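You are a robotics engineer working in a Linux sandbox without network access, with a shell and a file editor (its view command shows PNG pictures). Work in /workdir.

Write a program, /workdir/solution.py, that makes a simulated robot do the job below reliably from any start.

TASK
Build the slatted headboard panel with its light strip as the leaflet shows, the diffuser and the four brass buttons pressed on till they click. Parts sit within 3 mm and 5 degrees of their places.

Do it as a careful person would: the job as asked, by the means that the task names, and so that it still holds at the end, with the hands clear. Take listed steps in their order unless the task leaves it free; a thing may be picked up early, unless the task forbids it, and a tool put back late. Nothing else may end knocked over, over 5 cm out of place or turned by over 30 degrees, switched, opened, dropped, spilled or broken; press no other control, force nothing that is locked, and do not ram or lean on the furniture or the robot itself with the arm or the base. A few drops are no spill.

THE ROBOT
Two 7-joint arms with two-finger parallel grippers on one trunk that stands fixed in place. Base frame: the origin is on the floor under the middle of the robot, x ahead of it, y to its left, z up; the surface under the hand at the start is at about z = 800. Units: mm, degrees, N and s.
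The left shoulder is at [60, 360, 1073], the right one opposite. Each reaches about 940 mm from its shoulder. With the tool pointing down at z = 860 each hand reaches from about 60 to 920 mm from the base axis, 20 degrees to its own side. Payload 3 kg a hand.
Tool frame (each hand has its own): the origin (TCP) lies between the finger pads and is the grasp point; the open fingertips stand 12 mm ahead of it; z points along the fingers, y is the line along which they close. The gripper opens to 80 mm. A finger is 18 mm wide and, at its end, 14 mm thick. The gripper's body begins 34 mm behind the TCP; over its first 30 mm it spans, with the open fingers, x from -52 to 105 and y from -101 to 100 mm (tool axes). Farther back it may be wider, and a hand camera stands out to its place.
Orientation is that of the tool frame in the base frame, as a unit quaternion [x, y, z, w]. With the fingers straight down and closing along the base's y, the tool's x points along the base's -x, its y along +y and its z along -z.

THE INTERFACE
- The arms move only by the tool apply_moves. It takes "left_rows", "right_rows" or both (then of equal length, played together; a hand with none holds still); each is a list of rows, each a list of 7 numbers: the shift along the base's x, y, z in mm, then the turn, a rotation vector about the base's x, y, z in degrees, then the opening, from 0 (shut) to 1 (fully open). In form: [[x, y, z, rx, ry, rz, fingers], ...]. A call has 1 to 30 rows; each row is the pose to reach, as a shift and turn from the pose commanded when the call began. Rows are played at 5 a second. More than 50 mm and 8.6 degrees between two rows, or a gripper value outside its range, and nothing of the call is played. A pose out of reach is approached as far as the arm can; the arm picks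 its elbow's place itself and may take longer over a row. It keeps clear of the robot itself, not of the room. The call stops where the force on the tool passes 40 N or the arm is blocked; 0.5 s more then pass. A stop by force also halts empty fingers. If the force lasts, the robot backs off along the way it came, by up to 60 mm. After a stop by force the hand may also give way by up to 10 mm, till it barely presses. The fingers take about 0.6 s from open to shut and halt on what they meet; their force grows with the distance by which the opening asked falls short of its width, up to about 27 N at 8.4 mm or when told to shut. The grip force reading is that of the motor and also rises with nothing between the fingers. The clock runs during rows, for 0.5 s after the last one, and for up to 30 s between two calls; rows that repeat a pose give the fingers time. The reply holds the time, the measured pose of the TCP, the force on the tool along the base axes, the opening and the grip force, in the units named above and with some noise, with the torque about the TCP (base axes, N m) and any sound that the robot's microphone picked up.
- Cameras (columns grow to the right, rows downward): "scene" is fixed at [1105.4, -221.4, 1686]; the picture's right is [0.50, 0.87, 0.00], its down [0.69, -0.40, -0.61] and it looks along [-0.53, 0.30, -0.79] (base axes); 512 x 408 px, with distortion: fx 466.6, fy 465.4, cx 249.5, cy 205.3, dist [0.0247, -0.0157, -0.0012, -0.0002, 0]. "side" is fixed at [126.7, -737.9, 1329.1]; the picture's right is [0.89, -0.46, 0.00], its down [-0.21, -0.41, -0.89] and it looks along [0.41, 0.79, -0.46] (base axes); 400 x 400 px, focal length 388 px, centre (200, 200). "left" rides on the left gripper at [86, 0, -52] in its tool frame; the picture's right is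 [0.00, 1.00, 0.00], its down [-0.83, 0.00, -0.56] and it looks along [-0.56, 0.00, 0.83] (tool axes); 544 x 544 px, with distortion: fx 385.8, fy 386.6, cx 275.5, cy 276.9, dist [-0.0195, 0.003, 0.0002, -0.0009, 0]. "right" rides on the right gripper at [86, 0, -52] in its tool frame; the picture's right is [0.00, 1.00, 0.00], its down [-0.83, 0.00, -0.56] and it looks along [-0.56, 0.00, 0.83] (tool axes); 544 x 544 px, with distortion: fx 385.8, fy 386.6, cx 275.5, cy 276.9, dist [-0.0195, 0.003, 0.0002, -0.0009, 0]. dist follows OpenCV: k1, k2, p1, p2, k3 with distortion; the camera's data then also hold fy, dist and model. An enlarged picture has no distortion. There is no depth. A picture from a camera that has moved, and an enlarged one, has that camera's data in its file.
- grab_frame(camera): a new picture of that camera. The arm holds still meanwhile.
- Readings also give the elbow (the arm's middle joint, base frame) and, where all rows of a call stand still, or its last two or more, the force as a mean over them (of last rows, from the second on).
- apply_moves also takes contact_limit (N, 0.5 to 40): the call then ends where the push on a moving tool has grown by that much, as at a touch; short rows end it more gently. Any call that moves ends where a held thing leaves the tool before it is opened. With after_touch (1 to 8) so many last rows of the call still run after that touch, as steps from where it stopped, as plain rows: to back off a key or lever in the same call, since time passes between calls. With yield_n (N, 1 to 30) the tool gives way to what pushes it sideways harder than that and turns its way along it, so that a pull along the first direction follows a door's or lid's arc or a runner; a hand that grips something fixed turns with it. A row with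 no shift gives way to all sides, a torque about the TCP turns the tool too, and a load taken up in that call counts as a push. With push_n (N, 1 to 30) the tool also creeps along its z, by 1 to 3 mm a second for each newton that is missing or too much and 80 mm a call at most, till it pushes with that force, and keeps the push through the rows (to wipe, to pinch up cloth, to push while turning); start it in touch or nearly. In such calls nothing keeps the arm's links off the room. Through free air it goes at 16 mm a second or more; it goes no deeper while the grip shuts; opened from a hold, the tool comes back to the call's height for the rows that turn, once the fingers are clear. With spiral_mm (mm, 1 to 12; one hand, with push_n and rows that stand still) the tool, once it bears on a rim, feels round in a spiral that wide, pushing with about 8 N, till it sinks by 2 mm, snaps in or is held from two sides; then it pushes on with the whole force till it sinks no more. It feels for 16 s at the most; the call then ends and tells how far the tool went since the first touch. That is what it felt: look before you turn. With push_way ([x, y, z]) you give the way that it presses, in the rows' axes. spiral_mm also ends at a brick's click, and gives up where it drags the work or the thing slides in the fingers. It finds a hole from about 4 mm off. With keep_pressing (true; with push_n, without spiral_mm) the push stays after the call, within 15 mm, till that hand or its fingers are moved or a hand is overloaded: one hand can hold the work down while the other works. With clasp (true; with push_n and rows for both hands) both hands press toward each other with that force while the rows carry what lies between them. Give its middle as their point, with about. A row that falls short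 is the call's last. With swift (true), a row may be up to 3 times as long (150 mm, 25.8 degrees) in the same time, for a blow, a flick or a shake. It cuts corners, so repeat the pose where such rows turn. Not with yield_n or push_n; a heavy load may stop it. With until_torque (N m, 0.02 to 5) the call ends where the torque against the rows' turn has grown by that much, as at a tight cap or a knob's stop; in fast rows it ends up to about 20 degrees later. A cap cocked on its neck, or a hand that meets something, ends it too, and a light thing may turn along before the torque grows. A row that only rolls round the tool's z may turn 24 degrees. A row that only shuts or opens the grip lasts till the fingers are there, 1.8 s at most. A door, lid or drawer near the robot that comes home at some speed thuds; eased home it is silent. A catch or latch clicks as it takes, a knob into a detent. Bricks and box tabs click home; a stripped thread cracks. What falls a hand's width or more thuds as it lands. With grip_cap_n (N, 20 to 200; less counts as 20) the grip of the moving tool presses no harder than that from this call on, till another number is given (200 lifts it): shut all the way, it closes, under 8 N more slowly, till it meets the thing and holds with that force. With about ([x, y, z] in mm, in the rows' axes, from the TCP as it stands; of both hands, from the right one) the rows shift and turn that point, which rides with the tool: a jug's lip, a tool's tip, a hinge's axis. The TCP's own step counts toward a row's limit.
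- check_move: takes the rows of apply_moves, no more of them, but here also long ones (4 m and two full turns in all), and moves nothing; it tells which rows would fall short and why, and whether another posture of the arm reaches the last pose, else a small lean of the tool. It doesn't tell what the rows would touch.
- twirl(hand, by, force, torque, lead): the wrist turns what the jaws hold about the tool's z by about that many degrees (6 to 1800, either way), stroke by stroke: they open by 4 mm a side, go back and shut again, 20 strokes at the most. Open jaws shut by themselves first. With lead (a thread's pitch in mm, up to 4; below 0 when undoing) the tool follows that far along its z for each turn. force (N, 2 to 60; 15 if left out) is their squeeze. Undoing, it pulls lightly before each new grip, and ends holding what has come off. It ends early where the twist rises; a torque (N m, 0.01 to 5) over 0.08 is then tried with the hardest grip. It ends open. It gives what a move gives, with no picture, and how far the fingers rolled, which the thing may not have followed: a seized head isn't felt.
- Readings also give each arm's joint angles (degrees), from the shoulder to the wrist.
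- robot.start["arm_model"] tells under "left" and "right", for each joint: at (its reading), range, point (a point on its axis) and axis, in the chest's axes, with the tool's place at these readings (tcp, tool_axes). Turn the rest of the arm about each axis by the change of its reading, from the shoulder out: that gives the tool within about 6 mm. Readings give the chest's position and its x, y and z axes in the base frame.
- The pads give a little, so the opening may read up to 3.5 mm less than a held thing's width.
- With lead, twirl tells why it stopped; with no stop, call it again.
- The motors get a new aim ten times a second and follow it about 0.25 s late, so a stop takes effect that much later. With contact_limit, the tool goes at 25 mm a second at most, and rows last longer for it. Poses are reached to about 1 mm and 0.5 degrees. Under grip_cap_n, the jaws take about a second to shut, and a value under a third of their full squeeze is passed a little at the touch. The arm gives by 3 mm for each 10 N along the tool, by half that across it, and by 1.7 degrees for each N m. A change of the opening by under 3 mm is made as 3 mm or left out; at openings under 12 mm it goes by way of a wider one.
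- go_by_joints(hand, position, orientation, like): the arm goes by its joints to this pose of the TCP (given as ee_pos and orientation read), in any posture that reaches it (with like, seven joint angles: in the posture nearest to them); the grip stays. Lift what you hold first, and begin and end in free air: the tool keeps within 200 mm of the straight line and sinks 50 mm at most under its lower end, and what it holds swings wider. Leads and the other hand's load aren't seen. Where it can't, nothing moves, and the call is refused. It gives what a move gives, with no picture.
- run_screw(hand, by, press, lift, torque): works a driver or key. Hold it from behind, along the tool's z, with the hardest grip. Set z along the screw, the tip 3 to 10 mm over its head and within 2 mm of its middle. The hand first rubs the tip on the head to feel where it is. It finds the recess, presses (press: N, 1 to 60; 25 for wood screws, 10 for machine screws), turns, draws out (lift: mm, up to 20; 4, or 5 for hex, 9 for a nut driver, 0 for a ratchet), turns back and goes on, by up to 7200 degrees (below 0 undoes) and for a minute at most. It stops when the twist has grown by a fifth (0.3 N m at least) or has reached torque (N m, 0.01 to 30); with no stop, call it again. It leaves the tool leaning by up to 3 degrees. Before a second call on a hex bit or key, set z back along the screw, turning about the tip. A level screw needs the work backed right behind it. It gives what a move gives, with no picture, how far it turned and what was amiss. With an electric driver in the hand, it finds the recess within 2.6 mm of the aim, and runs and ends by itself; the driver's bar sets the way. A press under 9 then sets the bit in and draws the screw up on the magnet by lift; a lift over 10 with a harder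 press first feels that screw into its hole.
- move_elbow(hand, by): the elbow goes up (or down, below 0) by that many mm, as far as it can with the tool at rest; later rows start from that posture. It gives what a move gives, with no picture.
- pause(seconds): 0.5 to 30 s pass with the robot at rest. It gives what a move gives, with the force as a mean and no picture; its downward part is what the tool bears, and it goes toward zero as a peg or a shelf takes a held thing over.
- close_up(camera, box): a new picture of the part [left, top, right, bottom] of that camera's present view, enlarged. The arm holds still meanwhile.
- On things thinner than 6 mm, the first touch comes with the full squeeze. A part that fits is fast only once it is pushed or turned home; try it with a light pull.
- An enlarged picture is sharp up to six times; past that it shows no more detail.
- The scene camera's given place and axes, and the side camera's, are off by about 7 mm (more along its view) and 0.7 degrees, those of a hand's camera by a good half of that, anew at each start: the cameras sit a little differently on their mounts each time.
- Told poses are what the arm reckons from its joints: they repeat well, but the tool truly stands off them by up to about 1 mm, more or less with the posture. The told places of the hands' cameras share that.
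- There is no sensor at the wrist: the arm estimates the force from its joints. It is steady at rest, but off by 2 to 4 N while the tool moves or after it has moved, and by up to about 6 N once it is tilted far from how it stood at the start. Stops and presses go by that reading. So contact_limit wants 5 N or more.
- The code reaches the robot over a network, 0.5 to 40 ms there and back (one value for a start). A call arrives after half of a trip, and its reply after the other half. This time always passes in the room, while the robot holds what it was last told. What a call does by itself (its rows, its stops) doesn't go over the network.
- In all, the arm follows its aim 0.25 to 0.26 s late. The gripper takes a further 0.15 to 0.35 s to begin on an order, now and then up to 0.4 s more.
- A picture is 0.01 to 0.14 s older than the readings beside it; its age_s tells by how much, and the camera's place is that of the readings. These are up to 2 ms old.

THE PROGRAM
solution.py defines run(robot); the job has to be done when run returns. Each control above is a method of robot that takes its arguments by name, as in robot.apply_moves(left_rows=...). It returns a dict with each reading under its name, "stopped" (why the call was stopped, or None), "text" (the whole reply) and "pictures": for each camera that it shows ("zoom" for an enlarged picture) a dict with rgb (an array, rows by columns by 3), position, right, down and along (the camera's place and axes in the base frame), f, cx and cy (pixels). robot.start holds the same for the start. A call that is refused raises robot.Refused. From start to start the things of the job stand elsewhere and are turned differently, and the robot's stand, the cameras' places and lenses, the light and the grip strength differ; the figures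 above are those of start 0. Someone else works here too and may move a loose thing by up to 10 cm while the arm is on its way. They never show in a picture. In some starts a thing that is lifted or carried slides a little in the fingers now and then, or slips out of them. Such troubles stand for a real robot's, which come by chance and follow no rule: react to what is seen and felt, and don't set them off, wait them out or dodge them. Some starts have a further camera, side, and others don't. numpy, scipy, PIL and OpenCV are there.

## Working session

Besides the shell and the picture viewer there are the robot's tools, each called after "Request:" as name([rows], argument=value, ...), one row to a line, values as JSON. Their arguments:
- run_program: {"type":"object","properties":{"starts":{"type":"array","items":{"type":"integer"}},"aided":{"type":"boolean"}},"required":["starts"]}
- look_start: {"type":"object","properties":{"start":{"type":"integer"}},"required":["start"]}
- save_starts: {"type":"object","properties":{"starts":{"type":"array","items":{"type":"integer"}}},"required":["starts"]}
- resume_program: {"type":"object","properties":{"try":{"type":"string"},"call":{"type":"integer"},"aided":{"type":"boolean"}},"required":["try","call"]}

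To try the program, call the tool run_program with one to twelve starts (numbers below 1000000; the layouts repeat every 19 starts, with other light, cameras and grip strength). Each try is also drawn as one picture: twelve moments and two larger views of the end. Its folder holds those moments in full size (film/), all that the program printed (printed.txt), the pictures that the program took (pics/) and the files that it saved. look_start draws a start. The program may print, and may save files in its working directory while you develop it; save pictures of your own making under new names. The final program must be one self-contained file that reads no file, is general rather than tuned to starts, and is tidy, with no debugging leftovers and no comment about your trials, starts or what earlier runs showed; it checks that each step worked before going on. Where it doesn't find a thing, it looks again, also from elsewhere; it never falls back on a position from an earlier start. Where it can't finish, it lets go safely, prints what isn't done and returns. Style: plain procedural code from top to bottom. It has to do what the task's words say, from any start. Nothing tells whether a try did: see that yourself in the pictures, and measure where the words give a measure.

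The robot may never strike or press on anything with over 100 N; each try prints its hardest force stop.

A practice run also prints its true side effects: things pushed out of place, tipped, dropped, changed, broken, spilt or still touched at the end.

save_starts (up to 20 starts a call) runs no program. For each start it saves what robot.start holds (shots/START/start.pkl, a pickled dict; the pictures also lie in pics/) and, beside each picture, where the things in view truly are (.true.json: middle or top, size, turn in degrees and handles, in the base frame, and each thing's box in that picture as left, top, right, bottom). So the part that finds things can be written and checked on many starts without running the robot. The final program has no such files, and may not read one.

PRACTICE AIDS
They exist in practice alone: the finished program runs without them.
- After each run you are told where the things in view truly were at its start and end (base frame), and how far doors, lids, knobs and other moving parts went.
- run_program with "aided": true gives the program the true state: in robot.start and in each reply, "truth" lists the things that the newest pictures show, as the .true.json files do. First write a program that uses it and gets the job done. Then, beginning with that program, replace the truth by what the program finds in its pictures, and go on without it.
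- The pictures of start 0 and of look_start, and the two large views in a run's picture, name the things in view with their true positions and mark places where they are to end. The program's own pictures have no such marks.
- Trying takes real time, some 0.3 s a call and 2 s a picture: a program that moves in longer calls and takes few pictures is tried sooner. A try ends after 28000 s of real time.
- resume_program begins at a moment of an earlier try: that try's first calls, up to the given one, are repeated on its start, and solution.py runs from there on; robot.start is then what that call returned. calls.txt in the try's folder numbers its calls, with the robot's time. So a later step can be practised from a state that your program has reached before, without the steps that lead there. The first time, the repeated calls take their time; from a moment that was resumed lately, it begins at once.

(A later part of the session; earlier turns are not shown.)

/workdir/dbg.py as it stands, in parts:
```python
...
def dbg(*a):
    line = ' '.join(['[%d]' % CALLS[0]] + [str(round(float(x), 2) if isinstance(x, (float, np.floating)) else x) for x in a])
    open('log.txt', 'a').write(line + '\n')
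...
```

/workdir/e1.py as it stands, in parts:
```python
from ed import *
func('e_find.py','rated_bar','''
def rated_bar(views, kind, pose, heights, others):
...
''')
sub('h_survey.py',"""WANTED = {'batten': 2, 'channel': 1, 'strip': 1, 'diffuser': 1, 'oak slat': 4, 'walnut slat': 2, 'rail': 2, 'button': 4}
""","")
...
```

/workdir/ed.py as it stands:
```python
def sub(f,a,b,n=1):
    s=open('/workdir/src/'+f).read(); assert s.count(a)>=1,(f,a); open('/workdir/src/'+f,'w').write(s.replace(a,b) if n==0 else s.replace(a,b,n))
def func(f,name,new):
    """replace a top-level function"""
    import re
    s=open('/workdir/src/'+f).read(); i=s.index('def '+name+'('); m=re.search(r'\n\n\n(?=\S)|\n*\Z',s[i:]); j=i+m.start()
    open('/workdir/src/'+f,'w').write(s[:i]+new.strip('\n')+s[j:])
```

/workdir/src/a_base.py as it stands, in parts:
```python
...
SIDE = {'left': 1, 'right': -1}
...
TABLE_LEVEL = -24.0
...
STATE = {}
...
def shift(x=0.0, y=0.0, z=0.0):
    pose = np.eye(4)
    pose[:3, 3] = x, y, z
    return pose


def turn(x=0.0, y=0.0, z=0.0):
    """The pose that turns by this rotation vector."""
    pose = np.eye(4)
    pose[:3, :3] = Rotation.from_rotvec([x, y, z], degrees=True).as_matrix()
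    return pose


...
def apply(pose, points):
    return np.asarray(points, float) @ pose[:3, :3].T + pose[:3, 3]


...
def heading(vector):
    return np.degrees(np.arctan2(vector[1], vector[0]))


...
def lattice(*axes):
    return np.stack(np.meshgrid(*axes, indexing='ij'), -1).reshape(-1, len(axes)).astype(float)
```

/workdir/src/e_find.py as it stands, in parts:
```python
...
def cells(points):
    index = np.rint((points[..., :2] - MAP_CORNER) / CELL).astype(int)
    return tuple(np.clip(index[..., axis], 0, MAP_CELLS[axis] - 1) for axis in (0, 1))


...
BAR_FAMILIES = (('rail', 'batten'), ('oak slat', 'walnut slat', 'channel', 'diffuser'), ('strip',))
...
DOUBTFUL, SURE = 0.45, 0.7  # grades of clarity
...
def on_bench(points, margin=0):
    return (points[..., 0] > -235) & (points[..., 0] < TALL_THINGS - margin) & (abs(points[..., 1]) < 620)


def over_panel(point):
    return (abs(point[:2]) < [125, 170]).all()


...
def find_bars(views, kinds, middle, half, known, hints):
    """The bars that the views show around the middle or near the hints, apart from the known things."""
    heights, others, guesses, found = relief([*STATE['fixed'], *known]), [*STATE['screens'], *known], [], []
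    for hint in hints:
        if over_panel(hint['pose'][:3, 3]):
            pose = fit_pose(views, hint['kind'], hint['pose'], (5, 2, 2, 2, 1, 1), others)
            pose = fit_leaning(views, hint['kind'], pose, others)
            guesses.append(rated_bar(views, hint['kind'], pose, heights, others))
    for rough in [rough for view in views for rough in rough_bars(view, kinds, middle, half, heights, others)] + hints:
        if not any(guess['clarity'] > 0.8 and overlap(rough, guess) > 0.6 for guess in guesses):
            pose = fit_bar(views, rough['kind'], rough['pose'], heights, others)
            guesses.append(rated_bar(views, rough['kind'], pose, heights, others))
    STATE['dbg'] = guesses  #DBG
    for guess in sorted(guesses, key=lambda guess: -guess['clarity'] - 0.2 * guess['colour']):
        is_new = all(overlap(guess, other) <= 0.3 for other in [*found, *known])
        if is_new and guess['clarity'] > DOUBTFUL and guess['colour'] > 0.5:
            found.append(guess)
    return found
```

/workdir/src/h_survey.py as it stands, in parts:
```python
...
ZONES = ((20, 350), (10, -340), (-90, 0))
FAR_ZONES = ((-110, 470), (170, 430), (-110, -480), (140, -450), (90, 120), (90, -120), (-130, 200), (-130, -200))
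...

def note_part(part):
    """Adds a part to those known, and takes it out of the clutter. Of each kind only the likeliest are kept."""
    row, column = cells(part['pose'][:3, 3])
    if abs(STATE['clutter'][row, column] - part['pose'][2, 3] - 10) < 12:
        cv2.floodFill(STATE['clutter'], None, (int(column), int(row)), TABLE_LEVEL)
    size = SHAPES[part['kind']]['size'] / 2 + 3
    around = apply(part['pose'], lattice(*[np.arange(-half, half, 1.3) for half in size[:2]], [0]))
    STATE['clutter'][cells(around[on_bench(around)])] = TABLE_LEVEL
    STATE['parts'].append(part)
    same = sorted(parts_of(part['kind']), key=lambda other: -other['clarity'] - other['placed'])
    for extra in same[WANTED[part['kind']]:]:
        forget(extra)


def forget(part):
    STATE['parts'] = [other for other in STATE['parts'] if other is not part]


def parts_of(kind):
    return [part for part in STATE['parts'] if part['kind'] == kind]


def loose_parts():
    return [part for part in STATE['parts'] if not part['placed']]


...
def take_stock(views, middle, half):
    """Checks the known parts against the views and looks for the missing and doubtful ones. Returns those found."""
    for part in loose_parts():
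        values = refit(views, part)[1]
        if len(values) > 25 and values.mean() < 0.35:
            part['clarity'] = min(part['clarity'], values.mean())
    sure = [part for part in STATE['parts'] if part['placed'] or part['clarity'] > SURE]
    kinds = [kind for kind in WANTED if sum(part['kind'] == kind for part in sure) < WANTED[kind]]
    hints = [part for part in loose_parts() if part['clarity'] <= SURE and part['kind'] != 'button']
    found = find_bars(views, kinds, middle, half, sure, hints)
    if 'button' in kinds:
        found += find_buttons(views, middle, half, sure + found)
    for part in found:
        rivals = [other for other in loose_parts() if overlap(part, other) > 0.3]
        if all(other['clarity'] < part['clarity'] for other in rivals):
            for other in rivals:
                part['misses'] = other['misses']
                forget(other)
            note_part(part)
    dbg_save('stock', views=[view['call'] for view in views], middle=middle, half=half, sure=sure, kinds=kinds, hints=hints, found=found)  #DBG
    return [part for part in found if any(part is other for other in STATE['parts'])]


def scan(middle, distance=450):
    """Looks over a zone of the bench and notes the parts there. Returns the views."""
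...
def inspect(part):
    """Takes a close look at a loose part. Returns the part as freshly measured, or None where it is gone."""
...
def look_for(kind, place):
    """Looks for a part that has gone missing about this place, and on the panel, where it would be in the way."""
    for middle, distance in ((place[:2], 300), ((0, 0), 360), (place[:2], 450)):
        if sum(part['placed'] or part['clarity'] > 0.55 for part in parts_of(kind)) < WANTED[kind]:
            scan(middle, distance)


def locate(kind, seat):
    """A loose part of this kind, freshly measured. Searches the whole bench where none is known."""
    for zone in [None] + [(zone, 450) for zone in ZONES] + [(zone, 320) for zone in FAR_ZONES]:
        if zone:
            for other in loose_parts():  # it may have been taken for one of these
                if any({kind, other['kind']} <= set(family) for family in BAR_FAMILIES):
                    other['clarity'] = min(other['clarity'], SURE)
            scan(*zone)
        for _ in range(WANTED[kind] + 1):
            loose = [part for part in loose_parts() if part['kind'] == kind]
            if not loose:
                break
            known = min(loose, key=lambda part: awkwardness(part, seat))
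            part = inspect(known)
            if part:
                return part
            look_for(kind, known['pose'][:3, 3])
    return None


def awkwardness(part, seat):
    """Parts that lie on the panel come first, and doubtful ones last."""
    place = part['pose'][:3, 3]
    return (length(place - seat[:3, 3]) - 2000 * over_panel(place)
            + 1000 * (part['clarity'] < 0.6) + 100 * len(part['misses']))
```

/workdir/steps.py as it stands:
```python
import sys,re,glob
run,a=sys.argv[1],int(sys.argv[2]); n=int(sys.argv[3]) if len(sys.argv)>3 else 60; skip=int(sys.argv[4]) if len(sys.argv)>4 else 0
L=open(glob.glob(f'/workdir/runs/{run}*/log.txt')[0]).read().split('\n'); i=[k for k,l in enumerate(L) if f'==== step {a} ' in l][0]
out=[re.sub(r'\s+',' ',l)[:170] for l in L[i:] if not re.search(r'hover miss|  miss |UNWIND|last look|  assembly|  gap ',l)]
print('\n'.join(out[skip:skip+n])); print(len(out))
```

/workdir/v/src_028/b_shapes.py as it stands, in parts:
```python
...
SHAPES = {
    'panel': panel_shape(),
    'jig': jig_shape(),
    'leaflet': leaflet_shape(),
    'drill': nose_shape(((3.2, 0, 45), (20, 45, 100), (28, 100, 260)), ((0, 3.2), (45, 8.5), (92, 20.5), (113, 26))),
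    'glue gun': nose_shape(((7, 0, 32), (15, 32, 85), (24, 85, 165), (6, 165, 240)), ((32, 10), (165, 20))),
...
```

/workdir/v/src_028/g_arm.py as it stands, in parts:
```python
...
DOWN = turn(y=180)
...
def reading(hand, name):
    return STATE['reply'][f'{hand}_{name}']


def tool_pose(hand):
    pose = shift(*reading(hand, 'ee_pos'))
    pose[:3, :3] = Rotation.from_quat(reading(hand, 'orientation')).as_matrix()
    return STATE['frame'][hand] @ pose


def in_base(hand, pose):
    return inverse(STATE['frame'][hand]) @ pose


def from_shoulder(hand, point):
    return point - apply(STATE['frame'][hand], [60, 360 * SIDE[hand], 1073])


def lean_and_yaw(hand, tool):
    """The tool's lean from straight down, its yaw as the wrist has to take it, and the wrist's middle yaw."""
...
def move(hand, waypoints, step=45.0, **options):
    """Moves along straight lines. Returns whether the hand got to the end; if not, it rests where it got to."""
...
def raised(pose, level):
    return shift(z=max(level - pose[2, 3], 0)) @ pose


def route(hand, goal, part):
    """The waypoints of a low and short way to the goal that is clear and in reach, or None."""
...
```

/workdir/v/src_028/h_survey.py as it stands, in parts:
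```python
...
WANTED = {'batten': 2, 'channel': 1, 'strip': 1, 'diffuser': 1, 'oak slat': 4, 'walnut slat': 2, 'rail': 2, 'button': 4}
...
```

```bash
cd /workdir && python steps.py 028_start141 8 50 | cut -c1-260; python steps.py 028_start136 11 20; awk '$1>=325 && $1<=365' runs/028_start141/joints.txt; cat v/o1.txt v/o2.txt | tail -22
```

```text
[310] ==== step 8 oak slat cpu 205
[314] inspect oak slat [-121.3 480.5 -13.1] yaw 7.5 tilt 88.7 clarity 0.85
[316] pick oak slat left cost 4.33 leeway 9 hold [-66. 0. 9.6] pitch 90.0 fix [-0.45 0.6 -0.23] 0.51 support 0.82 136
[324] HOLD NOT SEEN 0.42
[324] aside oak slat [-165. -0. -2.] 90.0
[326] hold change [ 1.81 10.72 0.76] [-0.08 0.18 -8.11] merit 0.75 9
[327] lowered [0.13 0.7 0.17] [1.6, 1.1, 0.4] True
[333] inspect oak slat [-164.6 0.8 -1.8] yaw 89.8 tilt 90.9 clarity 0.85
[335] pick oak slat left cost 0.0 leeway 16 hold [-66. -0. 9.6] pitch 90.0 fix [-0.57 0.12 -0.1 ] 0.18 support 0.85 135
[343] hold change [-3.4 2.74 0.37] [ 0.55 -0.2 0.61] merit 0.65 20
[347] pick oak slat right cost 0 leeway 18 hold [-42.42 0. 15. ] pitch 0.0 fix [ 3.93 -3.97 -0.01] 0.79 support 0.77 94
[359] SHORT right [-42. 108. 71.] 90.27 93.58 [] [163.6, -79.3, -90.5, 89.6, -79.5, 89.6, -20.8] 76.23
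[364] SHORT right [-42. 108. 71.] 88.07 89.85 [] [163.7, -79.9, -90.2, 89.7, -80.0, 89.8, -16.8] 76.23
[365] aside oak slat [-165. 0. 1.5] 0.0
[369] hold change [-0.16 -0.14 1.46] [-0.12 1.81 -0.21] merit 0.63 20
[370] lowered [ 0.03 -0.32 3.05] [0.7, -0.3, 4.6] True
[376] scan 9 oak(-164,0,4|0.85)
[380] inspect oak slat [-164.8 0.1 1.5] yaw 90.6 tilt 2.0 clarity 0.90
[382] pick oak slat right cost 1.84 leeway 16 hold [-8. 0. 13.5] pitch 0.0 fix [0.13 0.31 0.59] 0.24 support 0.95 75
[390] hold change [-1.33 0.95 0.16] [ 0.35 -0.33 0.12] merit 0.81 1.2
[396] lowered [0.19 0.28 0.31] [-0.9, -0.3, 9.1] False
[402] seated oak slat [ 0.07 0.52 -0.27] [ 1.6 -0.32 0.26] 0.95 1.34
[402] ==== step 9 walnut slat cpu 218
[407] inspect walnut slat [ 45.2 275.2 1.8] yaw 90.0 tilt 1.7 clarity 0.90
[409] pick walnut slat left cost 1.54 leeway 16 hold [-8. 0. 13.5] pitch 0.0 fix [-0.34 0.04 -0.2 ] 0.35 support 0.92 76
[417] hold change [ 0.42 -0.41 0.46] [ 0.38 0.18 -0.23] merit 0.71 20
[422] lowered [ 0.51 -0.25 0.53] [0.2, 1.4, 3.9] False
[428] seated walnut slat [ 0.29 -0.53 -0.17] [-1.41 -0.16 0.18] 0.79 1.31
[428] ==== step 10 walnut slat cpu 227
[432] inspect walnut slat [-159. 274.4 2.4] yaw 90.0 tilt 1.4 clarity 0.88
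[434] pick walnut slat left cost 1.3 leeway 16 hold [-8. -0. 13.5] pitch 0.0 fix [-0.1 -0.38 -0.42] 0.13 support 0.82 76
[442] hold change [ 0.19 -0.27 -0.14] [ 0.13 0.07 -0.08] merit 0.75 1.2
[446] lowered [0.3 0.14 0.02] [1.1, 0.4, 2.7] False
[452] seated walnut slat [ 0.21 -0.45 -0.52] [-0.82 -0.33 -0.06] 0.72 1.3
[452] ==== step 11 rail cpu 235
[457] inspect rail [ -28.4 -310.2 7.7] yaw -0.0 tilt 0.3 clarity 0.90
[460] pick rail right cost 0.52 leeway 16 hold [-40. 0. 19.] pitch 0.0 fix [ 0.07 -0.38 -0.1 ] 0.06 support 0.96 121
[468] hold change [ 0.79 0.37 -0.29] [-0.04 0.13 -0.16] merit 0.7 20
[472] lowered [-0. -0.78 -0.98] [1.0, 0.2, 2.3] False
[478] seated rail [-0.55 0.56 -0.05] [-0.1 -0.44 0.03] 0.93 1.06
[478] ==== step 12 rail cpu 251
[482] inspect rail [ -28.5 -371.9 7.9] yaw -0.0 tilt 1.0 clarity 0.95
[484] pick rail right cost 0.41 leeway 16 hold [-40. -0. 19.] pitch 0.0 fix [-0.29 -0.44 -0.19] 0.18 support 0.98 120
[492] hold change [-0.51 -0.08 -0.5 ] [ 0.15 -0.23 0.04] merit 0.74 20
[496] lowered [ 0.06 0.02 -1.43] [0.7, 0.4, 2.8] False
[502] seated rail [ 0.3 0.18 -0.15] [ 0.01 -0.78 0.23] 0.92 1.24
[502] ==== step 13 button cpu 270
[506] inspect button [-103.2 -458.6 -13.8] yaw -91.0 tilt 86.1 clarity 0.66
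[508] pick button right cost 31.0 leeway 16 hold [ 4.28 0. 12.42] pitch 56.12 fix [0.18 0.05 1.23] 0.0 support 0.75 49
[514] aside button [-100. -230. 0.] 8.28
91
[325] ==== step 11 rail cpu 170
[329] inspect rail [ -28.6 -310.2 7.2] yaw -0.1 tilt 0.3 clarity 0.91
[331] pick rail right cost 0.21 leeway 16 hold [-40. 0. 19.] pitch 0.0 fix [ 0.43 -0.82 -0.23] 0.31 support 0.91 118
[341] hold change [-0.76 0.03 0.62] [0.05 0.11 0.12] merit 0.72 20
[345] lowered [ 0.27 -0.22 36.67] [0.3, -0.8, 1.7] True
[346] FELT [-3.89 1.2 -4.3 ] [1.9, -0.9, 2.0] ['irst touch: [-3.8, 1.4, -40.9]']
[353] seated rail [-0.52 0.2 0.36] [-0.08 -0.29 0.06] 0.93 0.84
[353] ==== step 12 rail cpu 185
[357] inspect rail [ -28.7 -371.4 7.3] yaw 0.0 tilt 0.7 clarity 0.92
[359] pick rail right cost 0.33 leeway 16 hold [-40. 0. 19.] pitch 0.0 fix [-1.18 -0.51 -0.81] 0.19 support 0.92 118
[369] hold change [0.46 0.1 0.47] [-0.18 -0.35 0.14] merit 0.73 20
[375] lowered [ 0.37 0.22 -1.4 ] [0.3, 0.1, -0.6] False
[381] seated rail [-1.05 0.22 0.45] [-0.07 -1.23 -0.15] 0.94 2.09
[381] ==== step 13 button cpu 208
[385] inspect button [ 38.5 -425.5 -2.8] yaw -0.0 tilt 0.8 clarity 0.85
[387] pick button right cost 0.62 leeway 16 hold [-0. 0. 8.52] pitch 0.84 fix [-0.01 -0.25 -0.35] 0.0 support 0.9 49
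[395] hold change [-0.57 0.32 -0.87] [ 0.52 -0.17 -0. ] merit 0.67 3
[401] lowered [0.18 0.49 1.54] [0.5, -0.1, 7.5] False
[407] SOUND ['heard: snap']
[407] press 16 1.15 [0.0, -1.2, 1.5]
43
325 left 16 11 16 141 -6 28 -53 -165 66 41
327 left 10 16 21 143 5 18 -64 -164 67 9
328 left 10 16 21 143 5 18 -64 -164 67 9
329 left 8 9 23 144 8 24 -66 -165 67 48
330 left 14 -1 24 132 -2 50 -35 -171 22 163
332 left 15 -0 25 132 2 50 35 -188 2 163
334 left 9 9 23 141 -8 30 -52 -164 67 52
336 left 9 9 23 141 -8 30 -52 -165 67 52
337 left 9 10 23 141 -8 30 -52 -164 66 52
338 left 11 16 20 141 -14 24 -47 -164 66 7
339 left 11 16 20 141 -14 24 -47 -164 66 8
340 left 10 14 21 141 -12 26 -48 -165 66 22
341 left 9 9 23 141 -8 30 -51 -165 66 52
342 left 14 -10 30 150 87 35 -30 -255 -25 147
344 right 82 -50 -63 144 -6 45 -148 -149 -202 293
345 right 86 -51 -65 143 -7 42 -153 -144 -186 290
346 right 115 -42 -87 144 -5 18 -154 -144 -77 181
348 right 115 -42 -87 144 -5 18 -154 -144 -77 181
349 right 115 -42 -86 145 -5 18 -153 -149 -74 183
350 right 127 -41 -95 143 -5 12 -153 -148 -42 152
351 right 127 -41 -95 143 -5 12 -153 -148 -42 152
352 left 14 -10 30 150 87 35 -30 -255 -25 147
353 left 12 -18 27 154 81 41 -25 -255 3 175
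354 left 3 -41 12 156 58 66 -13 -255 117 289
355 left -30 -32 -13 133 -7 78 -19 -302 609 355
356 right 154 -17 -112 125 -20 51 -126 -149 -43 152
358 right 164 -79 -90 90 -80 90 -21 -33 29 113
359 right 164 -79 -90 90 -80 90 -21 -33 29 113
360 right 152 -81 -83 98 -80 95 -117 -23 -51 155
361 right 152 -81 -83 97 -80 96 -117 -23 -51 155
363 right 164 -80 -90 90 -80 90 -17 -34 30 111
364 right 164 -80 -90 90 -80 90 -17 -34 30 111
365 right 152 -80 -84 98 -80 95 -109 -27 -48 152
134 0154 OLD NEW wal(-222,-37,-12 t1|0.50)
028_start134 16 171s
135 0042 OLD NEW str(251,-206,-16 t104|0.58)
135 0148 OLD NEW wal(-222,-38,-11 t0|0.46)
028_start135 16 183s
139 0047 OLD str(149,-140,-5 t159|0.46) NEW
139 0099 OLD NEW cha(-61,458,-4 t16|0.78)
139 0107 OLD NEW cha(-62,459,-4 t14|0.75)
139 0119 OLD NEW cha(-62,459,-4 t14|0.76)
139 0177 OLD NEW wal(-225,-83,-10 t0|0.46)
028_start139 23 194s
141 0024 OLD str(124,104,4 t63|0.80) str(106,103,6 t90|0.60) NEW
141 0044 OLD NEW wal(-223,-344,-10 t0|0.49)
141 0053 OLD NEW str(139,114,-9 t61|0.58)
141 0081 OLD str(152,-408,14 t143|0.70) NEW str(152,-408,14 t143|0.56)
141 0144 OLD str(-216,141,-19 t105|0.47) NEW wal(-221,117,-10 t1|0.51)
141 0189 OLD NEW wal(-223,-26,-14 t89|0.51)
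141 0228 OLD NEW oak(-120,482,-14 t89|0.82)
141 0333 OLD NEW wal(-229,-55,-10 t0|0.47)
028_start141 28 257s
142 0042 OLD str(114,88,39 t91|0.47) NEW str(115,90,37 t23|0.50)
142 0046 OLD str(119,144,33 t130|0.67) str(127,-117,38 t89|0.46) NEW wal(-116,466,0 t6|0.70) str(119,144,33 t130|0.53) str(136,-120,33 t87|0.48)
```

```bash
cd /workdir && grep -h UNWIND runs/028*/log.txt | cut -c1-200; sed -n '355,358p;361,363p' runs/028_start141/calls.txt | cut -c1-300;  grep -h UNWIND runs/019*/log.txt runs/021*/log.txt | cut -c1-200 | head -40
```

```text
[342] UNWIND left [15.2, 58.8, 53.5, 64.6, -45.1, 76.3, -116.6] [44.2, 45.8, 2.0, 67.1, -1.7, 67.0, -134.0]
[385] UNWIND right [86.0, -2.3, -77.7, 138.1, -3.2, 42.2, 36.9] [48.3, -0.6, -40.0, 138.1, -0.3, 42.2, 34.8]
[445] UNWIND right [63.7, 15.8, -62.4, 127.3, 19.2, 46.6, 22.1] [13.1, 7.6, -10.8, 127.6, 1.7, 45.1, 34.7]
[84] UNWIND right [83.9, -35.9, -73.5, 147.8, -44.3, 53.5, -135.7] [37.0, -12.6, -25.8, 150.8, -8.4, 41.0, -161.9]
[111] UNWIND left [37.1, -19.7, -50.9, 151.8, -22.5, 43.0, -112.5] [-9.3, -13.1, -2.6, 152.8, -1.2, 40.1, -128.3]
[205] UNWIND left [70.6, -46.1, -57.2, 155.7, -43.8, 61.9, -3.3] [16.2, -26.5, -2.1, 158.6, -1.7, 47.9, -35.5]
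[361] UNWIND right [78.3, -56.4, -80.0, 143.1, -61.3, 69.3, -141.1] [29.2, -10.9, -34.2, 148.3, -9.3, 41.1, -177.8]
[433] UNWIND right [-0.3, 14.4, 62.6, 128.4, -17.6, 46.4, -22.2] [50.3, 6.8, 11.3, 128.9, -1.6, 44.7, -33.4]
[474] UNWIND right [113.9, 44.0, -90.3, 132.3, 52.4, 61.4, -118.7] [50.1, 1.1, -22.4, 136.4, 0.6, 42.6, -82.8]
[485] UNWIND right [51.7, -12.0, -69.7, 142.5, -16.9, 43.1, 45.1] [-16.8, -4.3, -0.6, 142.9, -0.4, 41.6, 32.8]
[199] UNWIND left [61.7, -48.7, -56.3, 157.3, -44.3, 63.4, -3.0] [5.2, -29.0, 1.3, 160.5, 0.9, 48.4, -38.1]
[357] UNWIND right [89.7, -78.9, -78.6, 141.7, -74.0, 88.1, -127.9] [43.8, -12.1, -42.3, 148.2, -12.0, 41.6, -168.8]
[75] UNWIND left [-1.2, -2.9, 56.6, 112.3, 2.6, 69.6, 38.6] [33.5, -1.7, 22.7, 112.2, 0.8, 69.6, 40.1]
[321] UNWIND right [14.3, 48.9, 52.7, 82.4, -40.0, 68.6, -107.9] [49.6, 35.5, 2.8, 84.7, -1.9, 59.6, -127.1]
[339] UNWIND right [81.7, -26.5, -57.5, 153.2, -31.7, 46.4, 50.3] [27.0, -15.4, -0.1, 155.0, -0.4, 40.2, 27.4]
[367] UNWIND right [89.8, -25.2, -75.6, 144.0, -33.4, 47.8, -141.0] [16.8, -6.8, -1.7, 145.8, -0.3, 40.9, -164.7]
[323] UNWIND left [-61.8, -22.0, 58.7, 150.4, 27.3, 44.6, 64.8] [-11.9, -12.0, 7.1, 151.5, 2.3, 40.6, 83.3]
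[366] UNWIND right [77.5, -24.2, -51.4, 122.9, -19.4, 73.4, 57.0] [18.5, -14.2, 0.2, 123.7, -0.1, 70.2, 41.7]
[72] UNWIND right [-10.7, 19.4, 54.1, 102.4, -17.4, 67.1, -31.8] [32.4, 12.2, 5.4, 102.9, -1.3, 65.3, -42.4]
[330] UNWIND left [-28.2, 1.4, 52.7, 133.6, -1.5, 45.7, 41.7] [-8.1, 1.0, 32.6, 133.6, -0.7, 45.7, 41.2]
[362] UNWIND left [19.0, 42.9, 56.7, 62.0, -34.9, 91.0, -24.4] [49.8, 31.3, 2.7, 64.1, -1.4, 84.7, -38.4]
[391] UNWIND right [39.3, -34.4, -48.5, 161.2, -34.5, 48.8, -9.0] [-6.8, -24.8, 2.4, 163.3, 1.5, 41.3, -35.5]
[426] UNWIND left [24.0, 58.9, 53.9, 64.6, -45.5, 76.7, -16.4] [53.3, 45.7, 1.6, 67.2, -1.3, 67.1, -34.2]
[286] UNWIND left [-8.7, 37.4, 50.0, 95.2, -31.8, 62.6, -21.8] [27.3, 26.9, 5.6, 96.4, -3.2, 57.2, -38.5]
[357] UNWIND right [154.0, -16.7, -112.5, 124.7, -20.1, 50.6, -125.7] [154.0, -16.7, -112.5, 124.7, -20.1, 50.6, -125.7]
[362] UNWIND right [152.1, -80.7, -83.1, 97.1, -79.7, 95.8, -117.3] [152.1, -80.7, -83.1, 97.1, -79.7, 95.8, -117.3]
[367] UNWIND right [152.1, -81.1, -83.2, 97.8, -80.4, 95.6, -109.0] [4.0, 25.0, 31.8, 103.1, -15.6, 56.4, -137.3]
[260] UNWIND left [-48.2, -6.7, 50.0, 142.6, 7.9, 42.1, 85.3] [-10.6, -4.5, 12.2, 142.8, 1.7, 41.6, 89.9]
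[413] UNWIND right [62.0, 19.9, -64.9, 125.4, 24.3, 48.5, 17.4] [12.8, 9.0, -14.1, 126.2, 3.0, 45.4, 32.4]
[510] UNWIND left [-19.8, 13.1, 52.7, 103.5, -10.9, 68.7, 50.0] [22.4, 8.5, 6.9, 103.4, -1.1, 68.4, 43.4]
[365] UNWIND right [102.4, -48.3, -93.1, 125.5, -55.3, 65.1, -141.0] [-10.4, 6.2, 12.4, 129.5, -1.9, 44.5, -176.7]
[77] UNWIND left [-1.5, 6.9, 56.6, 105.6, -5.8, 70.6, 44.3] [44.9, 4.2, 8.2, 105.2, -0.7, 70.9, 40.7]
[238] UNWIND left [-21.6, 7.9, 52.4, 128.5, -8.3, 46.9, 46.6] [23.1, 4.9, 7.3, 128.5, -1.0, 46.8, 41.5]
[352] UNWIND right [97.3, 50.9, -60.4, 86.8, 46.0, 69.4, 29.6] [56.7, 32.8, -3.9, 89.2, 2.6, 58.3, 52.0]
355 720.4 s apply_moves
356 722.5 s apply_moves
357 725.5 s apply_moves
358 726.7 s apply_moves
361 734.2 s apply_moves
362 735.4 s apply_moves
363 738.7 s apply_moves
[214] UNWIND left [-26.2, 19.7, 55.4, 118.6, -20.7, 51.7, -26.4] [19.4, 11.7, 7.2, 119.2, -1.8, 49.3, -39.4]
[361] UNWIND right [61.9, -0.9, -53.6, 138.1, -1.2, 42.4, 35.3] [61.9, -0.9, -53.6, 138.1, -1.2, 42.4, 35.3]
[415] UNWIND right [64.9, 16.3, -63.6, 127.2, 20.1, 47.1, 21.4] [12.7, 7.5, -10.4, 127.8, 1.9, 44.9, 34.1]
[74] UNWIND left [-0.2, -3.2, 55.7, 112.4, 2.9, 69.3, 38.2] [41.4, -1.9, 14.9, 112.6, 0.6, 69.1, 39.9]
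[352] UNWIND right [94.9, -35.6, -79.7, 142.8, -44.9, 54.2, -132.3] [42.7, -7.7, -27.7, 145.7, -5.6, 41.3, -160.8]
[345] UNWIND left [3.1, 35.5, 55.1, 72.5, -28.2, 85.8, -24.9] [41.1, 25.0, -1.0, 73.8, 0.4, 81.1, -39.7]
[386] UNWIND right [64.8, 3.6, -52.5, 121.7, 3.6, 56.2, 32.8] [18.5, 2.2, -5.6, 121.7, 0.5, 56.1, 35.1]
[70] UNWIND right [-11.9, 19.5, 55.0, 102.6, -17.2, 66.8, -32.3] [32.4, 12.1, 5.4, 102.9, -1.3, 65.2, -42.6]
[224] UNWIND left [-23.6, 21.1, 60.2, 122.2, -24.3, 49.9, 50.8] [22.9, 10.8, 11.7, 123.5, -3.0, 46.0, 36.0]
[321] UNWIND left [-27.8, 1.3, 52.4, 133.7, -1.5, 45.3, 41.7] [-6.2, 0.9, 30.7, 133.7, -0.7, 45.3, 41.2]
[352] UNWIND left [18.4, 41.9, 56.3, 63.4, -33.9, 89.9, -24.4] [49.9, 31.0, 2.5, 64.5, -1.3, 84.6, -38.6]
[378] UNWIND right [37.6, -33.9, -46.9, 161.6, -33.1, 48.2, -9.7] [-7.0, -25.0, 2.6, 163.5, 1.5, 41.3, -35.1]
[143] UNWIND left [-15.3, -19.5, 50.4, 146.7, 20.2, 47.9, -51.9] [34.9, -12.8, -0.2, 147.5, 0.0, 45.0, -36.7]
[403] UNWIND left [-44.0, 20.9, 79.2, 131.5, -28.5, 48.1, -25.7] [14.9, 4.1, 19.3, 132.6, -2.4, 43.7, -44.1]
[264] UNWIND right [142.4, -49.9, -92.1, 121.1, -54.8, 69.0, -104.0] [9.7, 7.7, 30.6, 125.3, -5.3, 48.1, -136.6]
[362] UNWIND right [97.6, -45.8, -94.3, 125.3, -52.8, 63.6, -147.9] [-13.4, 6.4, 10.0, 129.1, -1.4, 44.8, -182.4]
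[396] UNWIND right [-36.5, -2.6, 64.9, 138.8, 3.4, 42.4, -44.0] [6.7, -1.1, 21.6, 138.7, 0.7, 42.4, -42.0]
[228] UNWIND left [-50.7, -18.4, 53.0, 143.6, 19.3, 49.3, 22.2] [1.3, -11.3, 1.1, 144.2, 0.3, 47.0, 36.4]
[350] UNWIND right [64.8, -29.7, -54.5, 124.2, -24.7, 75.3, -21.4] [0.8, -15.6, -0.2, 125.3, -0.3, 70.1, -41.3]
[77] UNWIND right [-78.7, 16.5, 111.3, 144.5, -22.4, 43.7, 45.0] [34.4, -6.3, -0.8, 145.3, -0.3, 40.9, 28.6]
[117] UNWIND left [32.8, -9.4, -54.6, 138.6, -10.2, 47.4, -29.1] [-20.4, -5.5, -1.6, 138.8, -0.5, 46.6, -36.2]
[169] UNWIND left [4.0, -18.4, 49.1, 146.3, 18.5, 47.4, -50.5] [50.6, -12.3, 2.2, 147.1, 0.4, 45.0, -37.0]
[332] UNWIND left [-12.4, 9.9, 52.5, 126.4, -10.5, 48.0, -32.9] [31.2, 6.0, 8.2, 126.9, -1.4, 47.2, -39.5]
[401] UNWIND right [96.8, -77.3, -79.1, 140.7, -73.5, 87.0, -121.7] [52.0, -11.3, -43.9, 147.2, -11.7, 41.6, -162.6]
[418] UNWIND right [84.0, -30.1, -76.0, 144.8, -38.9, 50.4, -142.5] [36.8, -9.1, -28.4, 147.2, -6.2, 41.1, -166.4]
[443] UNWIND right [23.7, -50.4, -39.1, 173.7, -36.2, 55.3, 118.4] [-37.1, -50.2, 38.9, 173.7, 35.8, 55.1, 67.2]
[533] UNWIND right [47.3, -11.9, -51.8, 146.2, -13.9, 42.2, 44.0] [-3.0, -7.7, -0.6, 146.8, -0.4, 40.7, 34.1]
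[322] UNWIND left [-22.3, 17.0, 50.2, 119.4, -16.9, 51.0, -28.9] [18.4, 11.2, 7.6, 119.9, -1.7, 49.3, -39.7]
[359] UNWIND right [104.3, -34.5, -98.6, 126.7, -42.4, 55.7, -149.0] [-7.2, 6.2, 9.1, 129.6, -1.6, 44.2, -177.4]
[71] UNWIND right [-15.3, -1.6, 58.6, 120.0, 1.4, 60.7, -44.3] [25.4, -0.9, 18.2, 120.0, 0.2, 60.8, -43.4]
[110] UNWIND left [30.0, -18.2, -52.6, 150.3, -21.6, 42.8, -32.6] [-21.0, -11.5, 0.1, 151.1, -0.1, 40.0, -48.6]
[151] UNWIND right [102.1, 22.7, -54.8, 118.4, 23.9, 50.8, -56.0] [64.1, 13.7, -14.5, 119.5, 4.7, 47.2, -43.0]
[247] UNWIND right [-3.6, 34.1, 61.6, 110.8, -35.6, 56.8, -105.8] [37.4, 18.6, 15.2, 112.5, -6.1, 49.9, -124.9]
[279] UNWIND left [-34.5, -32.8, 61.4, 150.9, 37.0, 52.8, 13.2] [21.8, -17.0, 3.9, 153.3, 1.8, 43.6, 39.3]
[319] UNWIND right [37.9, 56.4, 56.6, 72.8, -46.5, 73.9, 4.0] [37.9, 56.4, 56.6, 72.8, -46.5, 73.9, 4.0]
[329] UNWIND right [-5.7, 53.4, 74.9, 102.4, -55.3, 70.7, -94.6] [37.0, 23.1, 18.1, 106.4, -8.8, 51.7, -121.0]
[369] UNWIND right [84.6, -79.7, -74.1, 154.8, -71.5, 87.3, -112.2] [34.1, -24.8, -27.1, 161.2, -16.3, 42.2, -151.1]
[484] UNWIND right [9.0, 45.2, 58.2, 93.7, -41.9, 65.3, -16.8] [42.0, 29.6, 14.8, 95.6, -8.9, 56.1, -35.0]
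[197] UNWIND left [70.0, -30.5, -57.4, 148.6, -32.3, 53.9, -12.2] [12.6, -17.1, -0.1, 150.4, 0.1, 46.7, -36.7]
[348] UNWIND left [-65.4, 39.1, 86.5, 129.8, -47.9, 58.0, -129.9] [-6.8, 3.9, 23.9, 133.2, -1.9, 43.2, -161.5]
```

```bash
cd /workdir && cat > e2.py <<'E'
from ed import *
func('g_arm.py','unwind','''
def unwind(hand, part):
    """Brings the shoulder's joints back to their middle where the arm has wound itself round them."""
    if abs(reading(hand, 'joint angles')[2]) < 50:
        return
    x, y, z = STATE['aim'][hand][:3, 3]
    level = shift(min(x, 20), y, max(z, 130)) @ turn(z=lean_and_yaw(hand, STATE['aim'][hand])[1]) @ DOWN
    ways = route(hand, level, part) or route(hand, raised(STATE['aim'][hand], 130), part)
    if not ways or not move(hand, ways):
        return
    pose, swing = in_base(hand, STATE['aim'][hand]), -SIDE[hand] * heading(from_shoulder(hand, level[:3, 3]))
    goal = {'position': pose[:3, 3].tolist(), 'orientation': Rotation.from_matrix(pose[:3, :3]).as_quat().tolist()}
    for stride in (1, 0.5, 1):  # where the whole way is refused, it goes in halves
        joints = np.array(reading(hand, 'joint angles'))
        like = joints + stride * ([swing, 10, 0, joints[3], 0, joints[5], joints[6]] - joints)
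        with suppress(STATE['robot'].Refused):
            STATE['reply'] = STATE['robot'].go_by_joints(hand=hand, like=like.tolist(), **goal)
        dbg('UNWIND', hand, stride, joints, reading(hand, 'joint angles'))  #DBG
        if stride == 1 and abs(reading(hand, 'joint angles')[2]) < 50:
            break
    STATE['aim'][hand] = tool_pose(hand)
''')
E
python e2.py; grep -n "go_by_joints" runs/028_start141/calls.txt; sed -n '350,356p' runs/028_start141/calls.txt; head -3 runs/028_start141/calls.txt; cat x_short.py; cat v/o1.txt v/o2.txt | tail -n +25
```

```text
286:286 593.0 s go_by_joints
365:365 746.0 s go_by_joints
350 711.9 s apply_moves
351 713.4 s apply_moves
352 714.8 s apply_moves
353 715.7 s apply_moves
354 717.2 s apply_moves
355 720.4 s apply_moves
356 722.5 s apply_moves
1 1.2 s apply_moves
2 2.3 s apply_moves
3 5.4 s apply_moves

_make_room = make_room
class Enough(Exception): pass
def make_room(part, seat):
    STATE['rooms'] = STATE.get('rooms', 0) + 1
    if STATE['rooms'] > OPT.get('rooms', 4): raise STATE['robot'].Refused('enough')
    _make_room(part, seat)
141 0333 OLD NEW wal(-229,-55,-10 t0|0.47)
028_start141 28 257s
142 0042 OLD str(114,88,39 t91|0.47) NEW str(115,90,37 t23|0.50)
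142 0046 OLD str(119,144,33 t130|0.67) str(127,-117,38 t89|0.46) NEW wal(-116,466,0 t6|0.70) str(119,144,33 t130|0.53) str(136,-120,33 t87|0.48)
142 0050 OLD NEW cha(182,-468,-14 t0|0.55) cha(228,-419,-14 t0|0.51)
```

```bash
cd /workdir && grep -h "inspect" runs/019*/log.txt runs/028*/log.txt | awk '{k=$3; c=$NF; n[k]++; if(c<0.6)a[k]++; else if(c<0.65)b[k]++; else if(c<0.7)d[k]++} END{for(k in n)print k,n[k],a[k]+0,b[k]+0,d[k]+0}'; grep "inspect" runs/019*/log.txt runs/028*/log.txt runs/021*/log.txt| awk '$NF<0.6' | cut -c6-130; cat v/o1.txt v/o2.txt | grep -E "^(13[678]|14[034])|028_"
```

```text
channel 29 4 0 2
strip 24 0 0 0
walnut 55 0 1 2
diffuser 24 0 0 0
batten 52 0 0 0
rail 49 0 0 0
oak 100 0 0 0
button 117 0 0 1
019_start94/log.txt:[98] inspect channel [-78.5 477.9 -13.7] yaw 1.4 tilt 87.3 clarity 0.58
028_start140/log.txt:[103] inspect channel [47.3 53.3 29.3] yaw 89.9 tilt 0.1 clarity 0.48
028_start140/log.txt:[160] inspect channel [-159.4  -85.8   -2.9] yaw 90.3 tilt 92.1 clarity 0.49
028_start140/log.txt:[164] inspect channel [-157.3  -88.4  -10.7] yaw 90.0 tilt 175.7 clarity 0.59
021_start120/log.txt:[509] inspect oak slat [-167.3 -123.8    1.2] yaw 116.7 tilt 2.7 clarity 0.57
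021_start121/log.txt:[157] inspect strip [-105.8 -169.5    3.6] yaw 86.8 tilt 90.1 clarity 0.47
021_start124/log.txt:[186] inspect diffuser [-25.5 -33.8  21.9] yaw -0.2 tilt 21.9 clarity 0.57
021_start128/log.txt:[650] inspect button [ 21.  -83.3  16.4] yaw -45.0 tilt 45.5 clarity 0.54
021_start129/log.txt:[359] inspect walnut slat [ 0.4 71.8 23.8] yaw 180.0 tilt 36.5 clarity 0.59
021_start129/log.txt:[490] inspect walnut slat [ 0.9 69.5 27. ] yaw -179.6 tilt 31.3 clarity 0.56
021_start129/log.txt:[556] inspect walnut slat [ 0.6 71.6 23.6] yaw -180.0 tilt 36.6 clarity 0.57
021_start129/log.txt:[572] inspect walnut slat [ 0.5 71.6 23.6] yaw 180.0 tilt 36.5 clarity 0.57
021_start129/log.txt:[576] inspect walnut slat [ 0.5 71.7 23.6] yaw -180.0 tilt 36.5 clarity 0.57
021_start129/log.txt:[624] inspect walnut slat [ 0.4 71.9 23.9] yaw -0.2 tilt 35.4 clarity 0.59
021_start129/log.txt:[676] inspect walnut slat [ 0.5 71.7 23.7] yaw -180.0 tilt 36.6 clarity 0.57
021_start129/log.txt:[702] inspect walnut slat [ 0.4 71.9 23.8] yaw 180.0 tilt 36.5 clarity 0.58
021_start129/log.txt:[718] inspect walnut slat [ -0.  -55.9  42.3] yaw 0.1 tilt 10.7 clarity 0.46
021_start129/log.txt:[724] inspect walnut slat [ -1.2 -56.   43.1] yaw 0.1 tilt 10.2 clarity 0.46
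021_start129/log.txt:[736] inspect walnut slat [ -2.6 -56.2  42.4] yaw -0.1 tilt 10.3 clarity 0.46
021_start129/log.txt:[742] inspect walnut slat [ -3.6 -56.4  41.9] yaw -0.3 tilt 10.7 clarity 0.46
021_start129/log.txt:[746] inspect walnut slat [ -4.6 -56.1  42.2] yaw 0.2 tilt 11.2 clarity 0.48
021_start129/log.txt:[752] inspect walnut slat [ -4.6 -56.1  42.2] yaw -0.1 tilt 10.8 clarity 0.45
021_start129/log.txt:[758] inspect walnut slat [ -5.8 -55.9  42.3] yaw 0.3 tilt 10.8 clarity 0.48
021_start129/log.txt:[764] inspect walnut slat [ -5.8 -56.2  42. ] yaw 0.3 tilt 10.7 clarity 0.48
021_start132/log.txt:[71] inspect batten [  19.1 -208.8    0.1] yaw 165.0 tilt 179.7 clarity 0.53
021_start132/log.txt:[193] inspect channel [ -7.9 497.6 -14.6] yaw 2.0 tilt 1.1 clarity 0.49
021_start132/log.txt:[804] inspect button [62.8 21.3 22.9] yaw 0.0 tilt 0.1 clarity 0.58
021_start132/log.txt:[840] inspect button [62.6 21.  23.3] yaw 0.0 tilt 0.2 clarity 0.58
021_start132/log.txt:[844] inspect button [76.2 18.  11.6] yaw -44.8 tilt 86.5 clarity 0.57
028_start133 17 158s
028_start134 16 171s
028_start135 16 183s
136 0047 OLD str(145,-150,-3 t165|0.53) str(159,-142,-10 t162|0.49) NEW str(158,-141,-10 t155|0.46)
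136 0101 OLD cha(-95,648,-13 t89|0.57) NEW dif(-90,643,-13 t89|0.65)
028_start139 23 194s
028_start141 28 257s
```

```bash
cd /workdir && cat > e3.py <<'E'
from ed import *
func('h_survey.py','note_part','''
def is_known(part):
    return any(part is other for other in STATE['parts'])


def is_doubtful(part):
    """A part that lies askew on the panel never shows very clearly."""
    return part['clarity'] < (0.52 if over_panel(part['pose'][:3, 3]) else 0.6)


def unclutter(part):
    """Takes a part out of the map of the clutter."""
    row, column = cells(part['pose'][:3, 3])
    if abs(STATE['clutter'][row, column] - part['pose'][2, 3] - 10) < 12:
        cv2.floodFill(STATE['clutter'], None, (int(column), int(row)), TABLE_LEVEL)
    size = SHAPES[part['kind']]['size'] / 2 + 3
    around = apply(part['pose'], lattice(*[np.arange(-half, half, 1.3) for half in size[:2]], [0]))
    STATE['clutter'][cells(around[on_bench(around)])] = TABLE_LEVEL


def note_part(part):
    """Adds a part to those known. Of each kind only the likeliest are kept."""
    STATE['parts'].append(part)
    same = sorted(parts_of(part['kind']), key=lambda other: -other['clarity'] - other['placed'])
    for extra in same[WANTED[part['kind']]:]:
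        forget(extra)
    if is_known(part) and not is_doubtful(part):
        unclutter(part)
''')
sub('h_survey.py',"""    return [part for part in found if any(part is other for other in STATE['parts'])]""","""    return [part for part in found if is_known(part)]""")
func('h_survey.py','locate','''
def locate(kind, seat):
    """A loose part of this kind, freshly measured, or None. A doubtful one is taken only after a search of the bench."""
    zones = [None] + [(zone, 450) for zone in ZONES] + [(zone, 320) for zone in FAR_ZONES]
    for zone in zones:
        if zone:
            for other in loose_parts():  # it may have been taken for one of these
                if other['kind'] != kind and any({kind, other['kind']} <= set(family) for family in BAR_FAMILIES):
                    other['clarity'] = min(other['clarity'], SURE)
            scan(*zone)
        last = zone is zones[-1]
        for _ in range(WANTED[kind] + 1):
            loose = [part for part in loose_parts() if part['kind'] == kind and (last or 'passed over' not in part)]
            if not loose:
                break
            known = min(loose, key=lambda part: awkwardness(part, seat))
            part = inspect(known)
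            if part is None:
                look_for(kind, known['pose'][:3, 3])
            elif last or part['misses'] or not is_doubtful(part):
                unclutter(part)
                return part
            else:
                dbg('PASSED OVER')  #DBG
                part['passed over'] = True
    return None
''')
sub('e_find.py',"""        if is_new and guess['clarity'] > DOUBTFUL and guess['colour'] > 0.5:""","""        if is_new and on_bench(guess['pose'][:3, 3]) and guess['clarity'] > DOUBTFUL and guess['colour'] > 0.5:""")
E
python e3.py; grep -n "note_clutter" -A3 src/h_survey.py | tail -8; sleep 400; cat v/o1.txt v/o2.txt | grep -E "^(13[678]|14[0234])|028_"; ps aux | grep t41 | head -4
```

```text
74-    """Whatever else stands on the table counts as an obstacle: what stands out clearly, and what is faint but big."""
75-    unlike, known = np.inf, STATE['screens'] + STATE['parts']
76-    for view, rise in product(views, (2, 14)):
--
200:            note_clutter(views, np.add(zone, (80, 0)), 260)
201-    measure_screen(scan(ZONES[2]), leaflet, (5, 7, 0, 0, 0, 1.5), lattice((-12, 0, 12), (-15, 0, 15)))
202-    return True
203-
028_start133 17 158s
028_start134 16 171s
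028_start135 16 183s
136 0047 OLD str(145,-150,-3 t165|0.53) str(159,-142,-10 t162|0.49) NEW str(158,-141,-10 t155|0.46)
136 0101 OLD cha(-95,648,-13 t89|0.57) NEW dif(-90,643,-13 t89|0.65)
028_start136 16 171s
137 0046 OLD str(119,153,28 t155|0.64) str(154,176,-4 t16|0.53) str(159,-168,-4 t12|0.47) NEW str(146,183,-4 t12|0.52) str(163,-162,-5 t11|0.50) str(150,158,-3 t13|0.46)
137 0167 OLD NEW wal(-227,-130,-7 t7|0.59)
028_start137 18 188s
138 0023 OLD str(140,70,-3 t100|0.46) NEW cha(162,87,-4 t105|0.57) cha(125,95,4 t115|0.51)
138 0046 OLD str(135,165,-1 t87|0.57) str(153,159,-4 t15|0.48) NEW wal(-197,369,1 t0|0.84) str(138,166,-1 t14|0.53) dif(126,157,25 t29|0.49) cha(166,172,-4 t26|0.47)
138 0050 OLD NEW cha(185,-476,-8 t135|0.61) cha(228,-408,-14 t0|0.52) cha(214,-444,-14 t89|0.48)
138 0078 OLD NEW dif(211,-493,-13 t89|0.52) cha(120,-58,5 t14|0.47)
138 0204 OLD NEW wal(-197,369,1 t0|0.53)
028_start139 23 194s
028_start141 28 257s
142 0042 OLD str(114,88,39 t91|0.47) NEW str(115,90,37 t23|0.50)
142 0046 OLD str(119,144,33 t130|0.67) str(127,-117,38 t89|0.46) NEW wal(-116,466,0 t6|0.70) str(119,144,33 t130|0.53) str(136,-120,33 t87|0.48)
142 0050 OLD NEW cha(182,-468,-14 t0|0.55) cha(228,-419,-14 t0|0.51)
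142 0074 OLD NEW dif(209,-493,-14 t90|0.56) cha(198,-502,-14 t90|0.52) dif(231,-494,-19 t0|0.51)
142 0199 OLD wal(-122,462,3 t6|0.53) NEW wal(-117,461,2 t6|0.63)
142 0268 OLD NEW wal(-228,250,-7 t6|0.73)
028_start142 20 286s
143 0046 OLD str(140,164,-2 t18|0.48) str(132,148,27 t96|0.48) NEW wal(-229,116,-11 t0|0.48) wal(-229,-215,-10 t0|0.51) wal(124,97,9 t33|0.52)
028_start143 18 185s
144 0047 OLD str(151,-171,-3 t93|0.55) str(132,-123,32 t91|0.48) NEW str(153,-120,-3 t89|0.54)
144 0165 OLD NEW wal(-224,-127,-11 t0|0.51)
144 0269 OLD NEW wal(-218,230,-9 t3|0.47)
028_start144 17 157s
agent     9011  0.0  0.0   7696  3288 ?        S    01:01   0:00 timeout 3000 python t41.py 028_start140 028_start13[345678]
agent     9127  0.0  0.0   4320  2688 ?        S    01:20   0:00 grep t41
```

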